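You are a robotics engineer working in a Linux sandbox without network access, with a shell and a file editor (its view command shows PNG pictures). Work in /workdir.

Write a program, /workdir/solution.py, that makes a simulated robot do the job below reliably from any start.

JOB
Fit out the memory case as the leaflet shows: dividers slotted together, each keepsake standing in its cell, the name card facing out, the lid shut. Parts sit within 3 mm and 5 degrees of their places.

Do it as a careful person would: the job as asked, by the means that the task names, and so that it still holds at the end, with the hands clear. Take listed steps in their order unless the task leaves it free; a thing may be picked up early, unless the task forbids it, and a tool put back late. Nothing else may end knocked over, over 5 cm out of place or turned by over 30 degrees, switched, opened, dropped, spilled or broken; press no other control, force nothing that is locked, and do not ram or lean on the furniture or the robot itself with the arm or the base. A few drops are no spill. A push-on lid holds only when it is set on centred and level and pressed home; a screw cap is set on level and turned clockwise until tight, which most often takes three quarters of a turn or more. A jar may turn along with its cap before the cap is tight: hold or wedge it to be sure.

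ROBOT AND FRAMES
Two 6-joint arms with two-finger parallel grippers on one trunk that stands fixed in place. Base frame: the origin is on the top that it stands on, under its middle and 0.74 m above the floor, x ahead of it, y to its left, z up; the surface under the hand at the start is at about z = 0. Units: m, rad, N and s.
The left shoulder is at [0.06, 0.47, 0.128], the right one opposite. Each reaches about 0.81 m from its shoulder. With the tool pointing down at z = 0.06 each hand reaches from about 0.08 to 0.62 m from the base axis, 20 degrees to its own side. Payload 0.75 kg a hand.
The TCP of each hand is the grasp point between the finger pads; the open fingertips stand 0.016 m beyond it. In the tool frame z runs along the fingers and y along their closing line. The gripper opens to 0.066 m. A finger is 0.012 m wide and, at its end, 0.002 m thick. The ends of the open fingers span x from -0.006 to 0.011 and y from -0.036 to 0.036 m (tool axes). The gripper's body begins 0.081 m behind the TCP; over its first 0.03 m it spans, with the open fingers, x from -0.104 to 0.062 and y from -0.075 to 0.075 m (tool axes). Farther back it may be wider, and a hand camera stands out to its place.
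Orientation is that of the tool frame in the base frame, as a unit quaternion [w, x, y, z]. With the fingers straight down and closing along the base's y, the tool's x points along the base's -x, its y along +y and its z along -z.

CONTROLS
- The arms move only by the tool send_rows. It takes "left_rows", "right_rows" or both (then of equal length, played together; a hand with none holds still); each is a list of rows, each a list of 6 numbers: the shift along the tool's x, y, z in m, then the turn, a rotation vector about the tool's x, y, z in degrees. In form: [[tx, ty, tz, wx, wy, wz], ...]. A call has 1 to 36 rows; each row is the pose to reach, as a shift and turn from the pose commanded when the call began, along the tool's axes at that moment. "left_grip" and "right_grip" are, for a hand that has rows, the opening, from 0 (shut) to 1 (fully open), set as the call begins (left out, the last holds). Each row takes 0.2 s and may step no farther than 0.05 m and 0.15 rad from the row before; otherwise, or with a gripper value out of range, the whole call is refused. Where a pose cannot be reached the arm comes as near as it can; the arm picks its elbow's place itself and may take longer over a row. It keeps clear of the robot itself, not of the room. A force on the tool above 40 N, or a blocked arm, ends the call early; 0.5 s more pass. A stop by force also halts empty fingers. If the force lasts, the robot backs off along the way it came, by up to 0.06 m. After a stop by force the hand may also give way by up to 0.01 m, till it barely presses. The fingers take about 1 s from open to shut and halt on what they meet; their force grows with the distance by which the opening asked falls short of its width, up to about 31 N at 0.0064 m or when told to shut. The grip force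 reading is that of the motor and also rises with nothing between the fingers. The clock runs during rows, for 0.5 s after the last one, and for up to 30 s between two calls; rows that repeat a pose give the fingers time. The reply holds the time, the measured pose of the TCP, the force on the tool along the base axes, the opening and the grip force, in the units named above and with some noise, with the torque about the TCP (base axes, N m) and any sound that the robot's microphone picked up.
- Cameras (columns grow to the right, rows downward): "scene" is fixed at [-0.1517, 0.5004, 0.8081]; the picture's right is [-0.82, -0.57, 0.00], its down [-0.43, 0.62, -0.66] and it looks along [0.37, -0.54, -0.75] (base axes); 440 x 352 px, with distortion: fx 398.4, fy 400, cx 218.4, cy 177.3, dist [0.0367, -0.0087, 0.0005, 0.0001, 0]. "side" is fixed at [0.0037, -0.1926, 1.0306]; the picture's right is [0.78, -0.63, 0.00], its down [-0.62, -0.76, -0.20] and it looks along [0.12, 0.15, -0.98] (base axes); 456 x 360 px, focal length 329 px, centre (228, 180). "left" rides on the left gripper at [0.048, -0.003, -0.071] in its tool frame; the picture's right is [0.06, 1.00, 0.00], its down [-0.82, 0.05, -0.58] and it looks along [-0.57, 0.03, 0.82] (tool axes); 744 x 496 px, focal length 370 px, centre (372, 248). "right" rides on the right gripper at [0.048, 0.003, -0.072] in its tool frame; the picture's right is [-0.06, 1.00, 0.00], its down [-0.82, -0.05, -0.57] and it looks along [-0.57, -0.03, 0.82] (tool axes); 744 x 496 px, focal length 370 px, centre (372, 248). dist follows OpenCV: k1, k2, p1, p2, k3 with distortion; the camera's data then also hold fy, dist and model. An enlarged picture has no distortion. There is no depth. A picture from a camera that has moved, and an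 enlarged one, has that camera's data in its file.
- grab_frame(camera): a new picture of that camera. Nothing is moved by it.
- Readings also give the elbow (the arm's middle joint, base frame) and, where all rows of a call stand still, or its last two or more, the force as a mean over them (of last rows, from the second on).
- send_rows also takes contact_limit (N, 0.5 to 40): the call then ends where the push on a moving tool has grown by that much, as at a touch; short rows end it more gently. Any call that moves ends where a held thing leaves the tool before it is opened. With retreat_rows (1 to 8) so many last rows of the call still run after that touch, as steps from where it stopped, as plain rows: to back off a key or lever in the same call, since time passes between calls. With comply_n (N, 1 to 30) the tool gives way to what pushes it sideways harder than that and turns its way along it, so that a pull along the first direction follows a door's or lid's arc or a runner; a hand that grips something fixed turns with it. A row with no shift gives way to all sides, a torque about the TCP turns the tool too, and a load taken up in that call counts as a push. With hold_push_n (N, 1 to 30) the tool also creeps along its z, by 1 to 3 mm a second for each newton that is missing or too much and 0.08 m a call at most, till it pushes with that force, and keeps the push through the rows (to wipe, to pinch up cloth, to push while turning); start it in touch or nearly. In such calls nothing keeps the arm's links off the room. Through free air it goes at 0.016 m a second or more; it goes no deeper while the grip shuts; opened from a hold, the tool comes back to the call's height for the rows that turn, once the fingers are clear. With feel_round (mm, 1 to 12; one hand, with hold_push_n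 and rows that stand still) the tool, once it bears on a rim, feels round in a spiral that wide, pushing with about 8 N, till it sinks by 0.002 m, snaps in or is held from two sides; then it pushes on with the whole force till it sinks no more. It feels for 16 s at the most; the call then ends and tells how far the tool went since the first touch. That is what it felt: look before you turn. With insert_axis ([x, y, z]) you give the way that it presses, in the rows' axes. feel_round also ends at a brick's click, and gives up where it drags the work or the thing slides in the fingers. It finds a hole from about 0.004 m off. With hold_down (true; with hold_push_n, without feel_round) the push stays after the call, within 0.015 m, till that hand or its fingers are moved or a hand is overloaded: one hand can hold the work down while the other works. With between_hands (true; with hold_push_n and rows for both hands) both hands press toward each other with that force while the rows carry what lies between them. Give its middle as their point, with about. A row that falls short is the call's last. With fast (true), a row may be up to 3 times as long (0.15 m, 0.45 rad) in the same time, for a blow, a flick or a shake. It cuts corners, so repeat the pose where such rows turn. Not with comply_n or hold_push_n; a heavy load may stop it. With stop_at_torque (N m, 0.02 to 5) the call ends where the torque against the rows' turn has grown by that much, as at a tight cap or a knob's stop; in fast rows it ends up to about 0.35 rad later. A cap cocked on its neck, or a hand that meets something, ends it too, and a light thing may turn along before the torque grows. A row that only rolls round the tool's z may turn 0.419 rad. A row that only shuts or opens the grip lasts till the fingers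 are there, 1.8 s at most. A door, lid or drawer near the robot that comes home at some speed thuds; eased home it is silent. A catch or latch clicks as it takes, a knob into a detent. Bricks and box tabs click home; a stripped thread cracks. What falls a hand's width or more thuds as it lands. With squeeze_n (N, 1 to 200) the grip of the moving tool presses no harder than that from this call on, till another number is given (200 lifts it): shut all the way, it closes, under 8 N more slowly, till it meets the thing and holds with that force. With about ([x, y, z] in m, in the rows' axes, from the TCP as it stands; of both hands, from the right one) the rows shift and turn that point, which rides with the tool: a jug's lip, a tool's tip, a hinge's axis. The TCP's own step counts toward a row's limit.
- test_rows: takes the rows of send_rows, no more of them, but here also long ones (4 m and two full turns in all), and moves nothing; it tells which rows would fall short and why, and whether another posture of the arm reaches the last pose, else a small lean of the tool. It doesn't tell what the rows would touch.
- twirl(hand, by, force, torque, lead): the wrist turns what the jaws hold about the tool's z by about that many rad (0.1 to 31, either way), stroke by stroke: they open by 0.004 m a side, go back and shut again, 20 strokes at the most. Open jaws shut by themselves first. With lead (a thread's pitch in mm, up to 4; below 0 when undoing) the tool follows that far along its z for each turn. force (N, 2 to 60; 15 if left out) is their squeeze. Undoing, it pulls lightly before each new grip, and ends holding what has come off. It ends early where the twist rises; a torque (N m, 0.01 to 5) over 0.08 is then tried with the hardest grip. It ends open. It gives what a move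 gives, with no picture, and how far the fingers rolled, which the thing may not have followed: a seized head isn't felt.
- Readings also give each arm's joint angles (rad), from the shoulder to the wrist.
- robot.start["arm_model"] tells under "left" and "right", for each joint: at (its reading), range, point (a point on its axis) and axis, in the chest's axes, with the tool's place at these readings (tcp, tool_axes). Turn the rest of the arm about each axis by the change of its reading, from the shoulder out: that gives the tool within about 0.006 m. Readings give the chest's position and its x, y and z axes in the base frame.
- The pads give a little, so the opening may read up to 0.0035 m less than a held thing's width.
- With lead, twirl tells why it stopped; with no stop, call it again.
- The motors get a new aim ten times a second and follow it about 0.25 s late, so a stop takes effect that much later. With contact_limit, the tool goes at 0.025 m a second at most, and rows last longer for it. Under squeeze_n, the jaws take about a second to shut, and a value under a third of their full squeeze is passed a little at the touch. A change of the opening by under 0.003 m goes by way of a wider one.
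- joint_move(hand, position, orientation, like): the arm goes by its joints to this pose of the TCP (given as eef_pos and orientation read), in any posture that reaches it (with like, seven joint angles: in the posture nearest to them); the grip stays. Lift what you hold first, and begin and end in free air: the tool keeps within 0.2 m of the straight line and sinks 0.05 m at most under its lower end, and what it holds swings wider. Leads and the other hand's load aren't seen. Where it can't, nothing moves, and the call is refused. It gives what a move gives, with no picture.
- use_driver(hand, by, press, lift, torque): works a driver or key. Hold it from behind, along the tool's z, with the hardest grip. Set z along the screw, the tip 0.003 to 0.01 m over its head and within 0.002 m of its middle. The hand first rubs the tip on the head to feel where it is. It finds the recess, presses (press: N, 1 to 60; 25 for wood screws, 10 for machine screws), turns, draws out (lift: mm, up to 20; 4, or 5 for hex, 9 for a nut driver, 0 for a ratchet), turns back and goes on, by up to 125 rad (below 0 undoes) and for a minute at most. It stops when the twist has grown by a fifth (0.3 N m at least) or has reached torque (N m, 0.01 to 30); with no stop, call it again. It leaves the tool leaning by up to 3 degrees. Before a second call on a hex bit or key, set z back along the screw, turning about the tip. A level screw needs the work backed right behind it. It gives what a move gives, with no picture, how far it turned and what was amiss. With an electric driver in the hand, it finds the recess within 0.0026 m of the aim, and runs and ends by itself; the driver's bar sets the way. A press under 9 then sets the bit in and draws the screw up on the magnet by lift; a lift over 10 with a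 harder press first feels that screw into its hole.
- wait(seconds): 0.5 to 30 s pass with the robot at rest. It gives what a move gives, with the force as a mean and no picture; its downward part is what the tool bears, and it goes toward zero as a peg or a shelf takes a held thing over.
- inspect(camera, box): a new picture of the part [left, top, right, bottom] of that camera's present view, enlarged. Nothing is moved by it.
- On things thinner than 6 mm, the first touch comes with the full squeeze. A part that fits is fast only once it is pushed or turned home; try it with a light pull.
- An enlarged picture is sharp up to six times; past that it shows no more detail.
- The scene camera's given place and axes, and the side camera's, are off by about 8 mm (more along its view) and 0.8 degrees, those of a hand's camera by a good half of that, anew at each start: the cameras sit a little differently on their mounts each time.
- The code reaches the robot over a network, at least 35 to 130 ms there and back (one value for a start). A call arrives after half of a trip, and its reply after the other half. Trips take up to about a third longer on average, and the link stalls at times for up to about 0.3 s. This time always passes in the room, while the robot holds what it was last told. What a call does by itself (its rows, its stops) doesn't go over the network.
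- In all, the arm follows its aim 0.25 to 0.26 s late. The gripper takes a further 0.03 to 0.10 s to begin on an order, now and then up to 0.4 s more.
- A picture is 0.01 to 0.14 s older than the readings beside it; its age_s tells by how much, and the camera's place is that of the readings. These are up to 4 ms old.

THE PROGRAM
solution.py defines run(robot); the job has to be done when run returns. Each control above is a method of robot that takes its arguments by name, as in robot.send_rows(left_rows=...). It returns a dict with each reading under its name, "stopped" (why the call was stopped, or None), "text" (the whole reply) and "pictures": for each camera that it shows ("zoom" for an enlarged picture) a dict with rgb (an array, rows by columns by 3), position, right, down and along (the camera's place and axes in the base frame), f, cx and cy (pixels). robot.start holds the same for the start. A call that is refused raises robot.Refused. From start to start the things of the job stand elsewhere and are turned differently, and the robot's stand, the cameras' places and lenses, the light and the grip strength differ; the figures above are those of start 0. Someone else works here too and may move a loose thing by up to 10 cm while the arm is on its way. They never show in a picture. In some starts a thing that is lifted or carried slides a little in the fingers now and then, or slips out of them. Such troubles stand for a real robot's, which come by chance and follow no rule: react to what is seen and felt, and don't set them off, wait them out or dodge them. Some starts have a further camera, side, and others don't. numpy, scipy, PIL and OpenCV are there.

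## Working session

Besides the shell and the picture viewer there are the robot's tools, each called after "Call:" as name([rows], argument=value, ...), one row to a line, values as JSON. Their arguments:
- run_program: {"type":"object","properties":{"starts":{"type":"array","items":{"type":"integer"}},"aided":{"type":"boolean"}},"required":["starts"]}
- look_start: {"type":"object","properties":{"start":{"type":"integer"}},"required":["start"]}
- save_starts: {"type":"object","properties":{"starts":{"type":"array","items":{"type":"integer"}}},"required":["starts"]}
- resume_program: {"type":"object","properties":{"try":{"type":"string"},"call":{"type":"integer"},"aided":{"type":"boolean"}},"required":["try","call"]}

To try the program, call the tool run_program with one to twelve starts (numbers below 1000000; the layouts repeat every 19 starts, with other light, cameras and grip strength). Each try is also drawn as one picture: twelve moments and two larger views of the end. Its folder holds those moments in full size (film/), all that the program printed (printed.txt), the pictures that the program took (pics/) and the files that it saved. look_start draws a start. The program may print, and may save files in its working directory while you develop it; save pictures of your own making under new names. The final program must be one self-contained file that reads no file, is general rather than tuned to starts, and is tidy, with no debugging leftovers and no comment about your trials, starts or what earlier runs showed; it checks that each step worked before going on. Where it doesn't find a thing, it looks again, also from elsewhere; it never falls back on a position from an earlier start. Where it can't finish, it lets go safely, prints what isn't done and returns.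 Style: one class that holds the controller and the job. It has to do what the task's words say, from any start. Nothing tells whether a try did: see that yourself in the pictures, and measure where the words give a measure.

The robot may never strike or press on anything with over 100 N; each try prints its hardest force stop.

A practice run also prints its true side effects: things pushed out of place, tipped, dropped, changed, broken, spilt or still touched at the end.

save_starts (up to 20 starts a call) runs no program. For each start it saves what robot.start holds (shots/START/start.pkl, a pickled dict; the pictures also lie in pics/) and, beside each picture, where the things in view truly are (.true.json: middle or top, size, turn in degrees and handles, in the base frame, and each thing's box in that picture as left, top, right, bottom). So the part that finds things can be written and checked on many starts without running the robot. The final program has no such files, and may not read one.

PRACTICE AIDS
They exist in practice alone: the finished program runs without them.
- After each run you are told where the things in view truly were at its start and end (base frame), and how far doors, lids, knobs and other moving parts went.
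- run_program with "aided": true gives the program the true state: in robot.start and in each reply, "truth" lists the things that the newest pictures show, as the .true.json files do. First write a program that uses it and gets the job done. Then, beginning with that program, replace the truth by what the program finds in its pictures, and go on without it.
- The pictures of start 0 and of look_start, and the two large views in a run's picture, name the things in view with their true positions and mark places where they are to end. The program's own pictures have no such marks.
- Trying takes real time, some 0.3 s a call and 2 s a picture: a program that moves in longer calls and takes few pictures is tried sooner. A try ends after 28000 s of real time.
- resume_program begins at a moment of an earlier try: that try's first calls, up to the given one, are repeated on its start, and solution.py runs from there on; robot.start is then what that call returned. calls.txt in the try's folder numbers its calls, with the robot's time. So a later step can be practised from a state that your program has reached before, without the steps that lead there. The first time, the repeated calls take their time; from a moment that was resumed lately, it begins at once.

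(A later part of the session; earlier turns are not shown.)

```bash
cd /workdir && cat src/40_vision.py
```

```text
    # ------------------------------------------------------------ pictures

    @staticmethod
    def make_view(camera, picture):
        rgb, f, cx, cy = picture["rgb"], picture["f"], picture["cx"], picture["cy"]
        if "dist" in picture:
            given = np.array([[f, 0, cx - 0.5], [0, picture["fy"], cy - 0.5], [0, 0, 1]])
            plain = np.array([[f, 0, cx - 0.5], [0, f, cy - 0.5], [0, 0, 1]])
            rgb = cv2.undistort(rgb, given, np.array(picture["dist"]), None, plain)
        axes = Rotation.from_matrix(np.transpose([picture["right"], picture["down"], picture["along"]]))
        T = pose(picture["position"], axes.as_matrix())
        return NS(camera=camera, rgb=rgb.astype(np.float32), f=f, centre=np.array([cx - 0.5, cy - 0.5]),
                  size=np.array(rgb.shape[1::-1]), given=T, T=T, hidden=np.zeros(rgb.shape[:2], np.uint8))

    @staticmethod
    def project(view, P, T=None):
        """Pixels and depths of points."""
        C = apply(inv(view.T if T is None else T), P)
        return view.centre + view.f * C[..., :2] / np.maximum(C[..., 2:], 1e-3), C[..., 2]

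    @staticmethod
    def rays(view, uv):
        return np.concatenate([(uv - view.centre) / view.f, np.ones(uv.shape[:-1] + (1,))], -1) @ view.T[:3, :3].T

    @staticmethod
    def read_at(image, uv, outside=0):
        """The picture's values at pixels uv, whose shape is (n, m, 2)."""
        return cv2.remap(image, uv.astype(np.float32), None, cv2.INTER_LINEAR, borderValue=(outside,) * 3)

    def calibrate(self, hand, view):
        """Finds how the camera sits on the hand, from the edges of the open fingers."""
        P, along, side = [], [], []
        for s in SIGNS:
            corner = (FINGER + [0, FULL_OPEN / 2, 0]) * [1, s, 1]
            for a, b, count in ((0, 1, 30), (1, 2, 8), (3, 4, 25)):
                P.append(corner[a] + np.linspace(0.12, 0.88, count)[:, None] * (corner[b] - corner[a]))
                along += [corner[b] - corner[a]] * count
                side += [s] * count
        P, along, side = np.vstack(P), np.array(along), np.array(side)
        grey, d, prior = cv2.GaussianBlur(view.rgb.mean(2), (0, 0), 0.7), np.zeros(6), np.linalg.inv(spread(3.5, 0.4))
        for reach in (45, 35, 25, 10, 4, 3):
            uv = self.project(view, P, nudge(MOUNT[hand], d))[0]
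            tangent = self.project(view, P + along * MM, nudge(MOUNT[hand], d))[0] - uv
            normal = tangent[:, ::-1] * [1, -1] * (side / np.linalg.norm(tangent, axis=1))[:, None]
            offsets = np.arange(-reach - 4, reach + 5.0)
            line = self.read_at(grey, uv[:, None] + offsets[:, None] * normal[:, None])
            slope = gaussian_filter1d(line, 1, order=1)
            step = (slope / (gaussian_filter1d(line, 1.5) + 8) * (np.roll(line, 4, 1) < 80))[:, 4:-4]
            best, row = step.argmax(1), np.arange(len(P))
            edge = uv + (offsets + self.peak_shift(slope))[row, best + 4][:, None] * normal
            seen = (step[row, best] > 0.1) & (uv > 5).all(1) & (uv < view.size - 5).all(1)

            def misfit(change):
                return ((self.project(view, P, nudge(MOUNT[hand], change))[0] - edge) * normal).sum(1)[seen]
            for _ in range(6):
                r = misfit(d)
                J = np.stack([(misfit(d + e * 1e-5) - r) / 1e-5 for e in np.eye(6)], 1)
                scale = max(2 * np.median(np.abs(r)), 0.5)
                weighted = J.T * 0.3 / (scale ** 2 + r ** 2)
                d = d - np.linalg.solve(weighted @ J + prior, weighted @ r + prior @ d)
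        self.arms[hand].mount = nudge(MOUNT[hand], d)
        return (np.abs(misfit(d)) < 0.6).sum() > 0.75 * len(P)

    @staticmethod
    def peak_shift(curve):
        """For each sample of each row, how far off the top of the parabola through its neighbours is."""
        before, after = np.roll(curve, 1, 1), np.roll(curve, -1, 1)
        return np.clip(0.5 * (before - after) / np.minimum(before - 2 * curve + after, -1e-6), -0.5, 0.5)

    def snap(self, camera, points=None):
        """A picture with its expected pose; enlarged round the given points, if any."""
        arm = self.arms[camera]
        if points is None:
            picture = self.robot.grab_frame(camera=camera)["pictures"][camera]
        else:
            whole = self.make_view(camera, self.robot.start["pictures"][camera])
            uv = self.project(whole, points, self.where(camera) @ arm.mount)[0]
            half = whole.size / 2 * np.clip(((np.ptp(uv, axis=0) + 30) / whole.size).max(), 0.2, 0.95)
            middle = np.clip((uv.min(0) + uv.max(0)) / 2, half, whole.size - half)
            box = np.r_[middle - half, middle + half].round().astype(int).tolist()
            picture = self.robot.inspect(camera=camera, box=box)["pictures"]["zoom"]
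        return self.hand_view(camera, picture)

    def hand_view(self, hand, picture):
        arm, view = self.arms[hand], self.make_view(hand, picture)
        view.read = view.given @ inv(arm.given_mount)
        view.q = self.inverse(hand, view.read, self.reading(hand)[1])
        error, view.doubt = self.misreading(hand, view.q, doubt=True)
        view.pivot = nudge(view.read, error)[:3, 3]
        view.T = nudge(view.read, error) @ arm.mount
        view.fingers = self.finger_pixels(view, self.now[hand + "_opening"])
        view.hidden = cv2.dilate(view.fingers | self.robot_pixels(view), np.ones((9, 9), np.uint8))
        return view

    def finger_pixels(self, view, width):
        outline = np.vstack([FINGER[0] + 0.5 * (FINGER[0] - FINGER[1]), FINGER,
                             [[0.0172, 0.02, -0.026], [0.018, 0.07, -0.03], [-0.01, 0.07, -0.05]]])
        mask = np.zeros_like(view.hidden)
        for s in SIGNS:
            uv = self.project(view, (outline + [0, width / 2, 0]) * [1, s, 1], self.arms[view.camera].mount)[0]
            cv2.fillPoly(mask, [uv.round().astype(np.int32)], 1)
        return mask

    @staticmethod
    def robot_pixels(view):
        """Large dark grey patches: the arms."""
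        smooth = cv2.GaussianBlur(view.rgb, (0, 0), 1.2)
        top = smooth.max(2)
        dark = ((top < 75) & (top - smooth.min(2) < 7 + 0.12 * top)).astype(np.uint8)
        _, label, stats, _ = cv2.connectedComponentsWithStats(cv2.morphologyEx(dark, cv2.MORPH_OPEN, np.ones((7, 7))))
        return ((stats[:, 4] > 8000)[label] & (label > 0)).astype(np.uint8)

    # ------------------------------------------------------------ matching the model's edges

    def cast(self, origin, rays, ignore=()):
        """For each ray: the distance to the first body, that body's number, and its colour there."""
        depth, owner, colour = np.full(len(rays), np.inf), np.full(len(rays), -1), np.zeros((len(rays), 3))
        for number, (name, body) in enumerate(self.bodies.items()):
            if name in ignore:
                continue
            o, D, s = apply(inv(body.T), origin), rays @ body.T[:3, :3], body.shape
            slowness = 1 / np.where(np.abs(D) < 1e-9, 1e-9, D)
            a, b = (s.lo.min(0) - o) * slowness, (s.hi.max(0) - o) * slowness
            near = np.flatnonzero(np.minimum(a, b).max(1) < np.maximum(a, b).min(1))
            a, b = (slowness[near].T[:, :, None] * (side - o).T[:, None, :] for side in (s.lo, s.hi))
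            enter = np.minimum(a, b)
            first = enter.max(0)
            first[(first > np.maximum(a, b).min(0)) | (first < 0)] = np.inf
            box, row = first.argmin(1), np.arange(len(near))
            won = first[row, box] < depth[near]
            upward = np.abs(body.T[2, :3])[enter[:, row, box].argmax(0)]
            depth[near[won]], owner[near[won]] = first[row, box][won], number
            colour[near[won]] = (s.colour[box] * (0.5 + 0.5 * upward)[:, None])[won]
        return depth, owner, colour

    def edge_samples(self, view, names, spacing, ruled=True):
        """Points on the bodies' edges that the view should show clearly, with the colours on both sides."""
        parts = []
        for number, (name, body) in enumerate(self.bodies.items()):
            if name not in names:
                continue
            s, P = body.shape, apply(body.T, body.shape.points)
            uv, depth = self.project(view, P)
            facing = np.einsum("nij,nj->ni", s.faces, apply(inv(body.T), view.T[:3, 3]) - s.points).max(1) >= 0
            k = np.flatnonzero(facing & (depth > 0.02) & (uv > 4).all(1) & (uv < view.size - 5).all(1) & (ruled | ~s.ruled))
            tangent = self.project(view, P[k] + s.step[k] @ body.T[:3, :3].T)[0] - uv[k]
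            length = np.linalg.norm(tangent, axis=1) + 1e-9
            pick = np.diff(np.floor(np.cumsum(length / spacing / (1 + s.ruled[k]))), prepend=0) > 0
            k = k[pick]
            parts.append(dict(P=P[k], uv=uv[k], depth=depth[k], tangent=(tangent / length[:, None])[pick], ruled=s.ruled[k],
                              edge=s.edge[k] + 10000 * number, body=np.full(len(k), name, object),
                              printed=np.full(len(k), s.printed)))
        S = {key: np.concatenate([part[key] for part in parts]) for key in parts[0]}
        S["normal"] = S["tangent"][:, ::-1] * [-1, 1]

        def beside(offset):
            return self.cast(view.T[:3, 3], self.rays(view, S["uv"] + offset * S["normal"]))

        def keep(mask):
            S.update({key: value[mask] for key, value in S.items()})
        keep(view.hidden[tuple(S["uv"].round().astype(int).T[::-1])] == 0)
        (near_a, _, S["a"]), (near_b, _, S["b"]) = beside(-0.05), beside(0.05)
        ahead = np.minimum(near_a, near_b) - S["depth"]
        keep((ahead > -0.4 * MM) & (ahead < 2 * MM) & ((np.abs(S["a"] - S["b"]).max(1) < 12) == S["ruled"]))
        keep(np.all([np.abs(beside(offset)[2] - S[side]).max(1) < 12
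                     for side, offset in (("a", -1.3), ("a", -2.8), ("b", 1.3), ("b", 2.8))], 0))
        return NS(**S)

    def edge_evidence(self, view, S, reach):
        """Across each sample: how well each pixel looks like the expected edge, and its exact offset."""
        offsets = np.arange(-reach - 4, reach + 5.0)
        uv = S.uv[:, None] + offsets[:, None] * S.normal[:, None]
        line = sum(self.read_at(view.rgb, uv + t * S.tangent[:, None]) for t in (-2, 0, 2)) / 3
        level = gaussian_filter1d(line.mean(2), 1.5) + 8
        mix = np.array([[1 / 6, 1 / 6, 1 / 6], [1.2, -1.2, 0], [0.5, 0.5, -1]])
        contrast = np.log((S.b + 8) / (S.a + 8)) @ mix.T
        size, mean = np.linalg.norm(contrast, axis=1)[:, None] + 1e-9, (S.a + S.b) / 2 + 8
        signal = np.einsum("nsc,nc->ns", line, contrast / size @ mix / mean * mean.mean(1)[:, None])
        ruled = S.ruled[:, None]
        curve = np.where(ruled, -gaussian_filter1d(line.mean(2), 1.2, order=2), gaussian_filter1d(signal, 1, order=1))
        curve[S.printed] = np.linalg.norm(gaussian_filter1d(line[S.printed], 1, axis=1, order=1), axis=2) / 1.7
        size[S.printed] = 0.4
        strength = curve / level * np.where(ruled, 45, 3.2 / size)
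        peak = (curve > np.roll(curve, 1, 1)) & (curve >= np.roll(curve, -1, 1)) & ~(ruled & (strength > 4))
        score = np.clip((strength - 0.12) / 0.4, 0, 1) * peak * (self.read_at(view.hidden, uv, 1) == 0)
        return score[:, 4:-4], (offsets + self.peak_shift(curve))[:, 4:-4]

    def edge_jacobian(self, view, S, names):
        """Pixels across each edge for each change of the camera ("camera") and of the named bodies."""
        slant = -((S.uv - view.centre) * S.normal).sum(1) / view.f
        pull = np.c_[S.normal, slant] * (view.f / S.depth)[:, None] @ view.T[:3, :3].T
        blocks = []
        for name in names:
            pivot, moves = (view.pivot, -np.ones(len(pull))) if name == "camera" else (self.bodies[name].T[:3, 3], S.body == name)
            blocks.append(np.c_[pull, np.cross(S.P - pivot, pull)] * moves[:, None])
        return np.hstack(blocks)

    def shift(self, view, name, d):
        if name == "camera":
            view.T, view.pivot = nudge(view.T, d, view.pivot), view.pivot + d[:3]
        else:
            self.bodies[name].T = nudge(self.bodies[name].T, d)

    def search(self, view, name, names, doubt):
        """Moves the camera or one body, within its doubt, to where most edges of the named bodies match."""
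        total = np.zeros(6)
        for _ in range(3):
            S = self.edge_samples(view, names, 12, ruled=False)
            if len(S.P) < 8:
                break
            J = self.edge_jacobian(view, S, [name])
            reach = int(min(3 * np.sqrt(np.percentile(((J @ doubt) * J).sum(1), 80)), 80))
            if reach < 4:
                break
            score, offsets = self.edge_evidence(view, S, reach + 2)[0], np.arange(-reach - 2, reach + 3)
            mean, root, precision = np.zeros(6), np.linalg.cholesky(doubt), np.linalg.inv(doubt)
            for width in np.geomspace(max(reach / 6, 2), max(reach / 25, 1.2), 7):
                field = np.stack([(score * np.exp(-0.5 * ((offsets - o) / width) ** 2)).max(1) for o in offsets], 1)
                field[:, [0, -1]] = 0
                X = mean + self.random.standard_normal((1500, 6)) @ root.T
                index = np.clip((X @ J.T).round().astype(int) + reach + 2, 0, len(offsets) - 1)
                value = field[np.arange(len(J)), index].sum(1) - 0.5 * ((X @ precision) * X).sum(1)
                elite = X[np.argsort(-value)[:60]]
                mean, root = elite.mean(0), np.linalg.cholesky(1.5 * np.cov(elite.T) + 1e-5 * doubt)
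            self.shift(view, name, mean)
            total, doubt = total + mean, doubt * 0.06
        return total

    def match(self, view, doubts, names):
        """Fits the poses named in doubts to the edges of the named bodies.

        Returns for each fitted pose its change and covariance, and for each body the share and
        number of its edge samples that were found.
        """
        steady = [name for name in names if name not in doubts or name == "case"]
        total = np.concatenate([self.search(view, name, steady if name == "camera" else [name], doubt)
                                for name, doubt in doubts.items()])
        prior = np.linalg.inv(block_diag(*doubts.values()))
        posterior, support = np.linalg.inv(prior), {name: (0, 0) for name in names}
        for width in (2.5, 1.5, 1.0):
            S = self.edge_samples(view, names, 6)
            if len(S.P) < 8:
                break
            J, d, row = self.edge_jacobian(view, S, doubts), np.zeros(len(total)), np.arange(len(S.P))
            score, offset = self.edge_evidence(view, S, 7)
            _, group, count = np.unique(S.edge, return_inverse=True, return_counts=True)
            variance = 0.3 ** 2 + count[group] * (0.22 ** 2 + (0.1 * MM * view.f / S.depth) ** 2)
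            for _ in range(6):
                fits = score / (1 + ((offset - (J @ d)[:, None]) / width) ** 2) ** 2
                best = fits.argmax(1)
                weighted = J.T * fits[row, best] / variance
                posterior = np.linalg.inv(weighted @ J + prior)
                d = posterior @ (weighted @ offset[row, best] - prior @ total)
            for i, name in enumerate(doubts):
                self.shift(view, name, d[6 * i:6 * i + 6])
            total += d
            S.found = (score[row, best] > 0.15) & (np.abs(offset[row, best] - J @ d) < 1.3)
            for name in names:
                own = (S.body == name) & ~S.ruled
                support[name] = (S.found[own].sum() / max(own.sum(), 1), S.found[own].sum())
            view.samples = S
        return {name: (total[6 * i:6 * i + 6], posterior[6 * i:6 * i + 6, 6 * i:6 * i + 6])
                for i, name in enumerate(doubts)}, support

    def locate(self, view, loose=None):
        """Finds the true pose of a view and, with it, of the case and the loose bodies {name: doubt}.

        What it shows about the arm is learnt. Returns the support of each body, or None if the
        picture did not match.
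        """
        case, loose = self.bodies["case"], loose or {}
        names = [name for name, body in self.bodies.items() if body.sure or name in loose]
        before = {name: body.T for name, body in self.bodies.items()}, view.T, view.pivot
        for slack in (1, 4, 16):
            doubt = view.doubt * 2 * slack + spread(0.4, 0.1) * slack ** 2
            fitted, support = self.match(view, {"camera": doubt, "case": case.doubt, **loose}, names)
            shares, counts = np.array([support[name] for name in names if name not in loose]).T
            if counts.sum() > 30 and counts.sum() > 0.55 * (counts / np.maximum(shares, 0.01)).sum():
                break
            view.T, view.pivot = before[1:]
            for name, T in before[0].items():
                self.bodies[name].T = T
        else:
            return None
        case.doubt = fitted["case"][1] + self.case_play() * 0.01
        for name in loose:
            self.bodies[name].doubt = fitted[name][1]
        if view.camera in HANDS:
            change, posterior = fitted["camera"]
            covariance = np.linalg.inv(np.linalg.inv(posterior) - 0.98 * np.linalg.inv(doubt))
            error = delta(view.T @ inv(self.arms[view.camera].mount), view.read)
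            self.learn(view.camera, view.q, error + covariance @ np.linalg.solve(doubt, 0.98 * change), covariance)
        return support

    @staticmethod
    def case_play():
        """The case lies flat, with a little play between its stops."""
        return np.diag([0.8 * MM, 0.8 * MM, 0.02 * MM, 1e-4, 1e-4, 0.4 * DEG]) ** 2

    def look(self, hand, loose=None, points=None):
        view = self.snap(hand, points)
        view.support = self.locate(view, loose)
        return view

    def add_body(self, name, form, T, sure=True, doubt=None):
        self.bodies[name] = NS(shape=form, T=T, sure=sure, doubt=doubt, grasp=None)

    # ------------------------------------------------------------ finding the board

    def top_down(self, view, xs, ys, z):
        """The view laid onto the level plane at z: colours and validity, indexed [x, y]."""
        uv, depth = self.project(view, np.stack(np.broadcast_arrays(xs[:, None], ys, z), -1))
        return self.read_at(view.rgb, uv), (self.read_at(view.hidden, uv, 1) == 0) & (depth > 0.02)

    def find_board(self, views):
        """The rough pose of the board: where its outline best covers the green in the views."""
        cell = 5 * MM
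        xs, ys = np.arange(-0.4, 1.0, cell), np.arange(-0.9, 0.9, cell)
        votes = np.zeros((len(xs), len(ys)), np.float32)
        for view in views:
            colour, valid = self.top_down(view, xs, ys, MAT_Z * MM)
            r, g, b = np.log(colour + 5).transpose(2, 0, 1)
            votes += valid * np.where((g - r > 0.15) & (g - b > 0.12), 1, -0.6 * (colour.max(2) > 110))
        u, v = np.meshgrid(*[np.arange(-90, 91) * cell / MM] * 2, indexing="ij")
        best = None
        for yaw in range(-180, 180, 2):
            x, y = u * np.cos(yaw * DEG) + v * np.sin(yaw * DEG), v * np.cos(yaw * DEG) - u * np.sin(yaw * DEG)
            out = np.max([MAT_X[0] - x, x - MAT_X[1], MAT_Y[0] - y, y - MAT_Y[1]], 0)
            outline = np.where((out > 0) | ((np.abs(x) < 90) & (np.abs(y) < 120)), -1.0 * (out < 40), 1)
            score = cv2.filter2D(votes, -1, outline.astype(np.float32), borderType=cv2.BORDER_CONSTANT)
            i, j = np.unravel_index(score.argmax(), score.shape)
            if best is None or score[i, j] > best[0]:
                best = score[i, j], at(xs[i] / MM, ys[j] / MM, 0, yaw)
        return best[1]
```

```bash
cd /workdir && cat src/45_things.py src/50_parts.py
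```

```text
    # ------------------------------------------------------------ finding loose things

    @staticmethod
    def tones(rgb):
        """Log brightness, log red to green and log blue to green."""
        r, g, b = np.moveaxis(np.log(rgb + 8), -1, 0)
        return np.stack([np.log((rgb.mean(-1) + 8) / 200), r - g, b - g], -1).astype(np.float32)

    def patch(self, view, ignore, around=None):
        """The view, or its part round a point, at about a pixel and a half to the millimetre, with what the model expects there."""
        corner, size, scale = np.zeros(2), view.size, 0.7
        if around is not None:
            uv, depth = self.project(view, around)
            scale, size = min(1.6 / MM * depth / view.f, 1), np.full(2, 0.1 * view.f / max(depth, 0.05))
            corner = uv - size / 2
        uv = corner + np.stack(np.meshgrid(*[np.arange(int(n * scale)) / scale for n in size]), -1)
        part = NS(T=view.T, f=view.f * scale, centre=(view.centre - corner) * scale)
        tones = self.tones(self.read_at(cv2.GaussianBlur(view.rgb, (0, 0), 0.45 / scale), uv)) - self.arms[view.camera].tint
        detail = np.abs(tones[..., 0] - cv2.GaussianBlur(tones[..., 0], (0, 0), 1.6))
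        part.tones = np.dstack([tones, np.log(cv2.medianBlur(cv2.medianBlur(detail, 5), 5) + 0.01)])
        rays = self.rays(view, uv[::2, ::2] + 0.5 / scale)
        depth, _, colour = self.cast(view.T[:3, 3], rays.reshape(-1, 3), ignore)
        model = np.c_[self.tones(colour), np.minimum(depth, 9)].astype(np.float32).reshape(*rays.shape[:2], 4)
        model = model.repeat(2, 0).repeat(2, 1)[:len(uv), :uv.shape[1]]
        part.expected, part.depth = model[..., :3], model[..., 3] * (self.read_at(view.fingers, uv, 1) == 0)
        return part

    def white_balance(self, view):
        """Learns a camera's colour cast and brightness from the mat."""
        part = self.patch(view, [])
        mat = (np.abs(part.expected - self.tones(np.array(MAT))).max(2) < 0.01) & (part.depth > 0)
        self.arms[view.camera].tint += np.median((part.tones[..., :3] - part.expected)[mat], axis=0)

    @staticmethod
    def paint_odds(part):
        """For each paint, the log odds that a pixel shows it and not what the model expects."""
        def density(off, width):
            return 0.025 / np.prod(width, -1) * (1 + ((off / width) ** 2).sum(-1) / 6) ** -5
        plain = 0
        for move in ((0, 0), (2, 0), (-2, 0), (0, 2), (0, -2)):
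            off = part.tones - np.dstack([np.roll(part.expected, move, (0, 1)) - [0.1, 0, 0], np.full(part.depth.shape, -3.6)])
            hue = 0.04 + 0.025 * np.maximum(-part.tones[..., 0], 0)
            plain = np.maximum(plain, density(off, np.dstack([np.where(off[..., 0] < 0, 0.6, 0.35), hue, hue, 0.8 + 0 * hue])))
        return [np.clip(np.log((density(part.tones - mean, np.array(width)) + 0.08) / (plain + 0.08)), -3, 3).astype(np.float32)
                for mean, width in PAINTS.values()]

    def likeness(self, part, form, poses, fine=True):
        """For each pose of a keepsake: its paints' odds summed over the area that shows, that area, and the area with nothing in the way."""
        surface, R, p = form.fine if fine else form.rough, poses[:, :3, :3], poses[:, None, :3, 3]
        sight = (part.T[:3, 3] - p) @ R - surface.points
        sight /= np.linalg.norm(sight, axis=2, keepdims=True)
        area = np.maximum(np.einsum("nmk,mk->nm", sight, surface.normals), 0) / MM ** 2
        if fine:
            Q = surface.points + sight.mean(0) * np.array([1, 2, 4, 6, 9, 13])[:, None, None] * MM
            area *= (np.linalg.norm(Q[..., :2], axis=2) > np.interp(Q[..., 2], *form.outline.T[::-1], 0, 0) - 0.2 * MM).all(0)
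        uv, depth = self.project(part, surface.points @ R.transpose(0, 2, 1) + p)
        shown = area * (cv2.remap(part.depth, uv.astype(np.float32), None, cv2.INTER_NEAREST) > depth - 3 * MM)
        total = sum((self.read_at(part.odds[k], uv[:, surface.paint == k]) * shown[:, surface.paint == k]).sum(1)
                    for k in set(surface.paint))
        return total, shown.sum(1), area.sum(1)

    def standing(self, form, X):
        """Poses of a keepsake that stands at x, y on the board. Right at the mat's edge it leans if the third number is positive."""
        x, y = X[:, :2].T / MM
        out = np.array([MAT_X[0] - x, x - MAT_X[1], MAT_Y[0] - y, y - MAT_Y[1]])
        off_mat = out.max(0) > np.where(X[:, 2] > 0, -5, 3)
        z, tilt = (np.interp(out.max(0) * MM, form.leaning[:, 0], form.leaning[:, k]) for k in (1, 2))
        axis = np.array([[0, -1, 0], [0, 1, 0], [1, 0, 0], [-1, 0, 0]])[out.argmax(0)]
        poses = np.tile(np.eye(4), (len(X), 1, 1))
        poses[:, :3, :3] = Rotation.from_rotvec(axis * (tilt * off_mat)[:, None]).as_matrix()
        poses[:, :3, 3] = np.c_[X[:, :2], np.where(off_mat, z, np.where((abs(x) < 80) & (abs(y) < 110), FLOOR_Z, MAT_Z) * MM)]
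        return self.bodies["board"].T @ poses

    def fit_keepsake(self, view, name, poses_of, mean, width):
        """Searches round mean for the numbers whose pose fits the picture best. None if that keepsake is not there."""
        form = KEEPSAKES[name][0]
        part = self.patch(view, [name], apply(poses_of(np.array([mean]))[0], [0, 0, form.height / 2]))
        part.odds = self.paint_odds(part)
        for step in range(8):
            X = mean + self.random.standard_normal((300 if step < 2 else 50, len(mean))) * width
            elite = X[np.argsort(-self.likeness(part, form, poses_of(X), step >= 2)[0])[:8]]
            mean, width = elite.mean(0), 1.1 * elite.std(0) + 0.3 * np.array(width)
        T = poses_of(mean[None])
        total, shown, whole = (value[0] for value in self.likeness(part, form, T))
        nearby = T.repeat(150, 0)
        nearby[:, :2, 3] += self.random.normal(0, 3 * MM, (150, 2))
        rival = max(self.likeness(part, other, nearby, False)[0].max() for other, _ in KEEPSAKES.values() if other is not form)
        return NS(T=T[0], total=total, quality=total / max(shown, 1), share=shown / max(whole, 1), rival=rival)

    def fit_standing(self, view, name, near, width):
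        start = np.r_[apply(inv(self.bodies["board"].T), near)[:2], 0]
        return self.fit_keepsake(view, name, lambda X: self.standing(KEEPSAKES[name][0], X), start, [width, width, 1])

    def spot(self, view, names):
        """Finds those of the named keepsakes that the view shows, and returns their names."""
        part, found = self.patch(view, names), {}
        part.odds = self.paint_odds(part)
        X = np.array(np.meshgrid(np.arange(-330, 380, 5), np.arange(-560, 560, 5), 1)).reshape(3, -1).T * MM
        for name in names:
            form = KEEPSAKES[name][0]
            poses = self.standing(form, X)
            hint = cv2.GaussianBlur(np.max([part.odds[k] for k in set(form.fine.paint)], 0) * (part.depth > 0), (0, 0), 4)
            uv = self.project(part, poses[:, :3, 3] + [0, 0, form.height / 2])[0]
            poses = poses[np.argsort(-self.read_at(hint, uv.reshape(2, -1, 2), -3).ravel())[:1500]]
            total = self.likeness(part, form, poses, fine=False)[0]
            for _ in range(4):
                near = poses[total.argmax(), :3, 3]
                if total.max() < 250:
                    break
                total[np.linalg.norm(poses[:, :3, 3] - near, axis=1) < 0.025] = 0
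                fit = self.fit_standing(view, name, near, 4 * MM)
                if fit.total > fit.rival and fit.share > .5 and self.room(np.c_[apply(fit.T, [[0, 0, 0.012]]), form.radius - 7 * MM], [name, "board"]) > 0:
                    found[name] = fit
                    break
        return found

    def in_sight(self, view, P, T=None):
        """Which points lie near enough in the open part of a view."""
        uv, depth = self.project(view, P, T)
        clear = cv2.dilate(view.fingers, np.ones((25, 25), np.uint8), borderValue=1)
        near = np.linalg.norm(P - (view.T if T is None else T)[:3, 3], axis=1) < 0.42
        return (self.read_at(clear, uv[None], 1)[0] == 0) & (depth > 0.02) & near

    def explore(self, names, near=None):
        """Looks over the table, each time where least has been seen, until the named things are found."""
        ground = np.array(np.meshgrid(np.arange(-280, 301, 20), np.arange(-440, 421, 20), 20)).reshape(3, -1).T * MM
        ground = apply(self.bodies["board"].T, ground)
        unseen = np.array([self.room(np.array([[*p, 0]]), ["case", "lid", *KEEPSAKES]) > 0 for p in ground], float)
        if near is not None:
            unseen *= np.exp(-np.linalg.norm(ground - near, axis=1) / 0.06)
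        places, covers = [], []
        for hand, arm in self.arms.items():
            view, side = self.hand_view(hand, self.robot.start["pictures"][hand]), -np.sign(arm.point[0, 1])
            view.fingers = self.finger_pixels(view, FULL_OPEN)
            for bearing, radius, yaw, pitch in itertools.product(range(0, 101, 20), (0.28, 0.38, 0.48), (-40, 0, 40), (-25, -8)):
                p = np.r_[arm.point[0, :2], 0.21] + rot([0, 0, side * bearing * DEG]) @ [radius, 0, 0]
                places.append((hand, tool(p, side * bearing + yaw, pitch)))
                covers.append(self.in_sight(view, ground, places[-1][1] @ arm.mount))
        covers, missing, looks = np.array(covers, float), set(names), 0
        while missing and looks < 24 and covers.any():
            parked = np.array([self.is_parked(hand) for hand, _ in places])
            best = (covers @ unseen * np.where(parked, 0.5, 1)).argmax()
            hand, T = places[best]
            cover, covers[best] = covers[best].copy(), 0
            q = self.posture(hand, T)
            if q is None or self.room(self.hull(hand, T, q, FULL_OPEN)) < 0.02:
                continue
            self.park(OTHER[hand])
            self.travel(hand, T)
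            view, looks = self.look(hand), looks + 1
            missing -= self.spot(view, missing)
            eye = view.T[:3, 3]
            unseen *= 1 - 0.4 * cover
            unseen[self.in_sight(view, ground) & (self.cast(eye, ground - eye)[0] > 0.96)] *= 0.1
        return missing

    # ------------------------------------------------------------ dividers and card

    def survey_board(self):
        """Calibrates the hand cameras, finds the board and takes a first fix of both arms on it."""
        pictures = self.robot.start["pictures"]
        calibrated = {hand: self.calibrate(hand, self.make_view(hand, pictures[hand])) for hand in HANDS}
        board = self.find_board([self.hand_view(camera, picture) if camera in HANDS else self.make_view(camera, picture)
                                 for camera, picture in pictures.items()])
        self.add_body("board", board_shape(), board)
        self.add_body("case", case_shape(), board, doubt=self.case_play())
        self.add_body("leaflet", LEAFLET[0], board @ LEAFLET[1], sure=False)
        for name, (form, stand, _) in PARTS.items():
            self.add_body(name, form, board @ stand)
        for hand in HANDS:
            side = np.sign(self.arms[hand].point[0, 1])
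            self.travel(hand, self.viewpoint(hand, apply(board, [0, 0.13 * side, 0]), -25 * side, 0.08, 0.27, rise=-8))
            view = self.snap(hand)
            if not calibrated[hand]:
                self.calibrate(hand, view)
                view = self.snap(hand)
            if self.locate(view) is None:
                raise Trouble("the board is not where it seemed to be")
            self.park(hand)

    def plan_part(self, name):
        """Which hand takes a flat part, how it holds it, and the part's pose in the case."""
        part, case = self.bodies[name], self.bodies["case"]
        depth = 5 * MM if part.shape is CARD else 17 * MM
        options = []
        for hand in HANDS:
            for pitch in (0, 8, 14, 20, 26):
                for yaw in (90, -90):
                    for flip in (0,) if part.shape is CARD else (0, 180):
                        hold = tool((0, 0, part.shape.hi[:, 2].max() - depth), yaw, pitch) @ at(-4, 0, -15)
                        seat = PARTS[name][2] @ at(0, 0, 0, flip)
                        places = [part.T] + [case.T @ seat @ turn([tilt * DEG, 0, 0]) for tilt in (-3, 3)]
                        postures = [self.posture(hand, raised(T @ hold, up)) for T in places for up in (0, 0.05)]
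                        if all(q is not None for q in postures):
                            options.append((pitch / 10 + max(abs(q[5]) for q in postures), len(options), hand, hold, seat))
        if not options:
            raise Trouble(f"no hand can take the {name} to its place")
        return min(options)[2:]

    def take_part(self, hand, name, hold):
        part, arm = self.bodies[name], self.arms[hand]
        self.travel(hand, raised(part.T @ hold, 0.04))
        view = self.look(hand, {name: spread([0.6, 1, 0.02], [0.02, 0.7, 0.3], part.T)})
        if view.support is None or view.support[name][0] < 0.5:
            raise Trouble(f"the {name} is not in its stand")
        arm.grip = 0.3
        self.move(hand, raised(part.T @ hold, 0.026), **{hand + "_grip": arm.grip})
        self.settle(hand, raised(part.T @ hold, 0.026), 2 * MM)
        self.move(hand, part.T @ hold, speed=0.012)
        self.settle(hand, part.T @ hold, tries=3)
        width = self.set_grip(hand, 0)
        grasp = inv(self.where(hand)) @ part.T
        print("   grasp", width, self.now[hand + "_grasp_force"], mm(delta(grasp, inv(hold))))
        grasp[1, 3] = 0
        arm.held, part.grasp, part.sure = name, grasp, False
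        self.move(hand, raised(self.where(hand), 0.02), speed=0.008, free=False)

    def watch(self, hand, name, doubt):
        """This hand looks at a part near the case. True if the part was seen."""
        corners = np.array(np.meshgrid([-0.09, 0.09], [-0.12, 0.12], [0.01, 0.07])).reshape(3, -1).T
        view = self.look(hand, {name: doubt}, apply(self.bodies["case"].T, corners))
        return view.support is not None and view.support[name][0] > 0.6

    def measure_part(self, hand, name):
        """Finds a held flat part: its own hand's camera shows its plane, the other one its place in that plane."""
        part, arm = self.bodies[name], self.arms[hand]
        view = self.look(hand)
        before, sup = part.grasp, None
        if view.support is not None:
            part.T = view.T @ inv(arm.mount) @ part.grasp
            if part.shape is not CARD:
                sup = self.match(view, {name: spread([1, 0.02, 0.02], [0.02, 0.02, 0.7], part.T)}, [name])[1][name]
        expected = part.T
        for slack in (1, 3):
            if self.watch(OTHER[hand], name, spread([0.15, 2 * slack, 2 * slack], [2 * slack, 0.1, 0.05], part.T)):
                part.grasp = inv(self.where(hand)) @ part.T
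                print("      own", np.round(sup or 0, 2), "change", mm(delta(inv(before) @ part.grasp, np.eye(4))), "y", round(part.grasp[1, 3] * 1000, 2))
                return
            part.T = expected
        raise Trouble(f"the {name} is not seen in the hand")

    def feet(self, name, seat):
        """How far the two lower corners of a flat part are from their places: sideways, lengthwise and upwards."""
        part = self.bodies[name]
        corners = np.array([[0, s * part.shape.hi[:, 1].max(), part.shape.lo[:, 2].min()] for s in SIGNS])
        off = apply(inv(self.bodies["case"].T @ seat) @ part.T, corners) - corners
        print("      ", (off * 1000).round(1).tolist(), self.now["left_ft_force"], self.now["right_ft_force"], "call", self.robot.n, "view", self.nv)
        return off / MM

    def holding(self, name, seat, height, along=0, side=0, lean=0):
        """The tool's pose that puts a flat part's lower corners so many mm off their places (one value, or one for each)."""
        part = self.bodies[name]
        length, foot = 2 * part.shape.hi[:, 1].max() / MM, part.shape.lo[:, 2].min()
        height, side = np.ones(2) * height, np.ones(2) * side
        tilt = turn([np.diff(height)[0] / length, lean * DEG, -np.diff(side)[0] / length])
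        middle = at(side.mean(), along, height.mean() + foot / MM)
        return self.bodies["case"].T @ seat @ middle @ tilt @ pose((0, 0, -foot)) @ inv(part.grasp)

    def lower_divider(self, hand, name, seat):
        """Leads a divider past the rim and past the ribs or slots; where it catches, lifts it and tries anew."""
        rim, gate = RIM_Z - FLOOR_Z, 25.3 if self.bodies[name].shape is LONG else 15

        def place(*args, **options):
            return self.holding(name, seat, *args, **options)
        for attempt in range(12):
            self.measure_part(hand, name)
            side, _, height = self.feet(name, seat).T
            s = SIGNS[attempt % 2]
            if height.max() > rim - 2.5:
                print("   rim")
                slope = -4.5 * s * np.array(SIGNS)
                self.move(hand, place(rim + 8 + slope, -3 * s), speed=0.006)
                self.settle(hand, place(rim + 8 + slope, -3 * s), 1.2 * MM, 3)
                self.move(hand, place(rim + slope, -3 * s), place(rim + slope, 4 * s), place(rim - 6, 4 * s), place(rim - 7),
                          speed=0.003, free=False)
            elif height.max() > gate - 2.5 or np.abs(side).max() > 4:
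                print("   gate")
                self.move(hand, place(gate + 3), speed=0.005, free=False)
                self.settle(hand, place(gate + 3), 0.6 * MM, 3)
                sweep = [place(gate - 3 - 3 * k / 6, side=2 * s * np.sin((k + np.array([-0.4, 0.4])) * np.pi / 3)) for k in range(1, 7)]
                self.move(hand, place(gate - 3), *sweep, place(gate - 7), speed=0.0025, free=False)
            elif height.max() > 1.2:
                print("   home")
                self.move(hand, place(-3), speed=0.005, free=False)
            else:
                return
        raise Trouble(f"the {name} does not go in")

    def lower_card(self, hand, name, seat):
        """Slides the card down the case's wall until its foot is in the holder."""
        mouth = 31.9 - FLOOR_Z

        def place(*args, **options):
            return self.holding(name, seat, *args, lean=-2, **options)
        for attempt in range(7):
            self.measure_part(hand, name)
            side, _, height = self.feet(name, seat).T
            if height.max() < mouth - 2.5 and side.mean() > -2.2:
                return
            s = SIGNS[attempt % 2]
            self.move(hand, place(max(height.max() + 2, mouth + 5), side=-7), speed=0.006, free=False)
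            self.move(hand, place(mouth + 5, side=-5), speed=0.008)
            self.settle(hand, place(mouth + 4, side=-3), 0.8 * MM, 3)
            sweep = [place(mouth - 2 - 0.7 * k, 2.2 * s * np.sin(k * np.pi / 3), 3) for k in range(7)]
            self.move(hand, place(mouth + 3, side=3), *sweep, speed=0.003, free=False)
        raise Trouble(f"the {name} does not go in")

    def fit_part(self, name):
        part, case = self.bodies[name], self.bodies["case"]
        hand, hold, seat = self.plan_part(name)
        other, goal = OTHER[hand], case.T @ seat
        hover = raised(goal @ hold, 0.049)
        avoid = [self.hull(hand, T, self.posture(hand, T), 0.02) for T in (hover, goal @ hold)]
        ends = np.array([[0, s * part.shape.hi[:, 1].max(), z] for s in SIGNS for z in (0, 0.055)])
        self.take_part(hand, name, hold)
        self.travel(other, self.vantage(other, apply(goal, ends), avoid, goal[:3, 0]))
        self.travel(hand, hover, height=hover[2, 3] + 0.006, speed=0.025)
        (self.lower_card if part.shape is CARD else self.lower_divider)(hand, name, seat)
        self.arms[hand].held = None
        self.set_grip(hand, 0.016)
        self.move(hand, raised(self.where(hand), 0.05), speed=0.02)
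        self.set_grip(hand, FULL_OPEN)
        part.T = case.T @ seat
        print(self.watch(other, name, spread([0.4, 0.7, 0.5], [0.3, 0.7, 0.2], part.T)))
        self.feet(name, seat)
        part.sure = True
```

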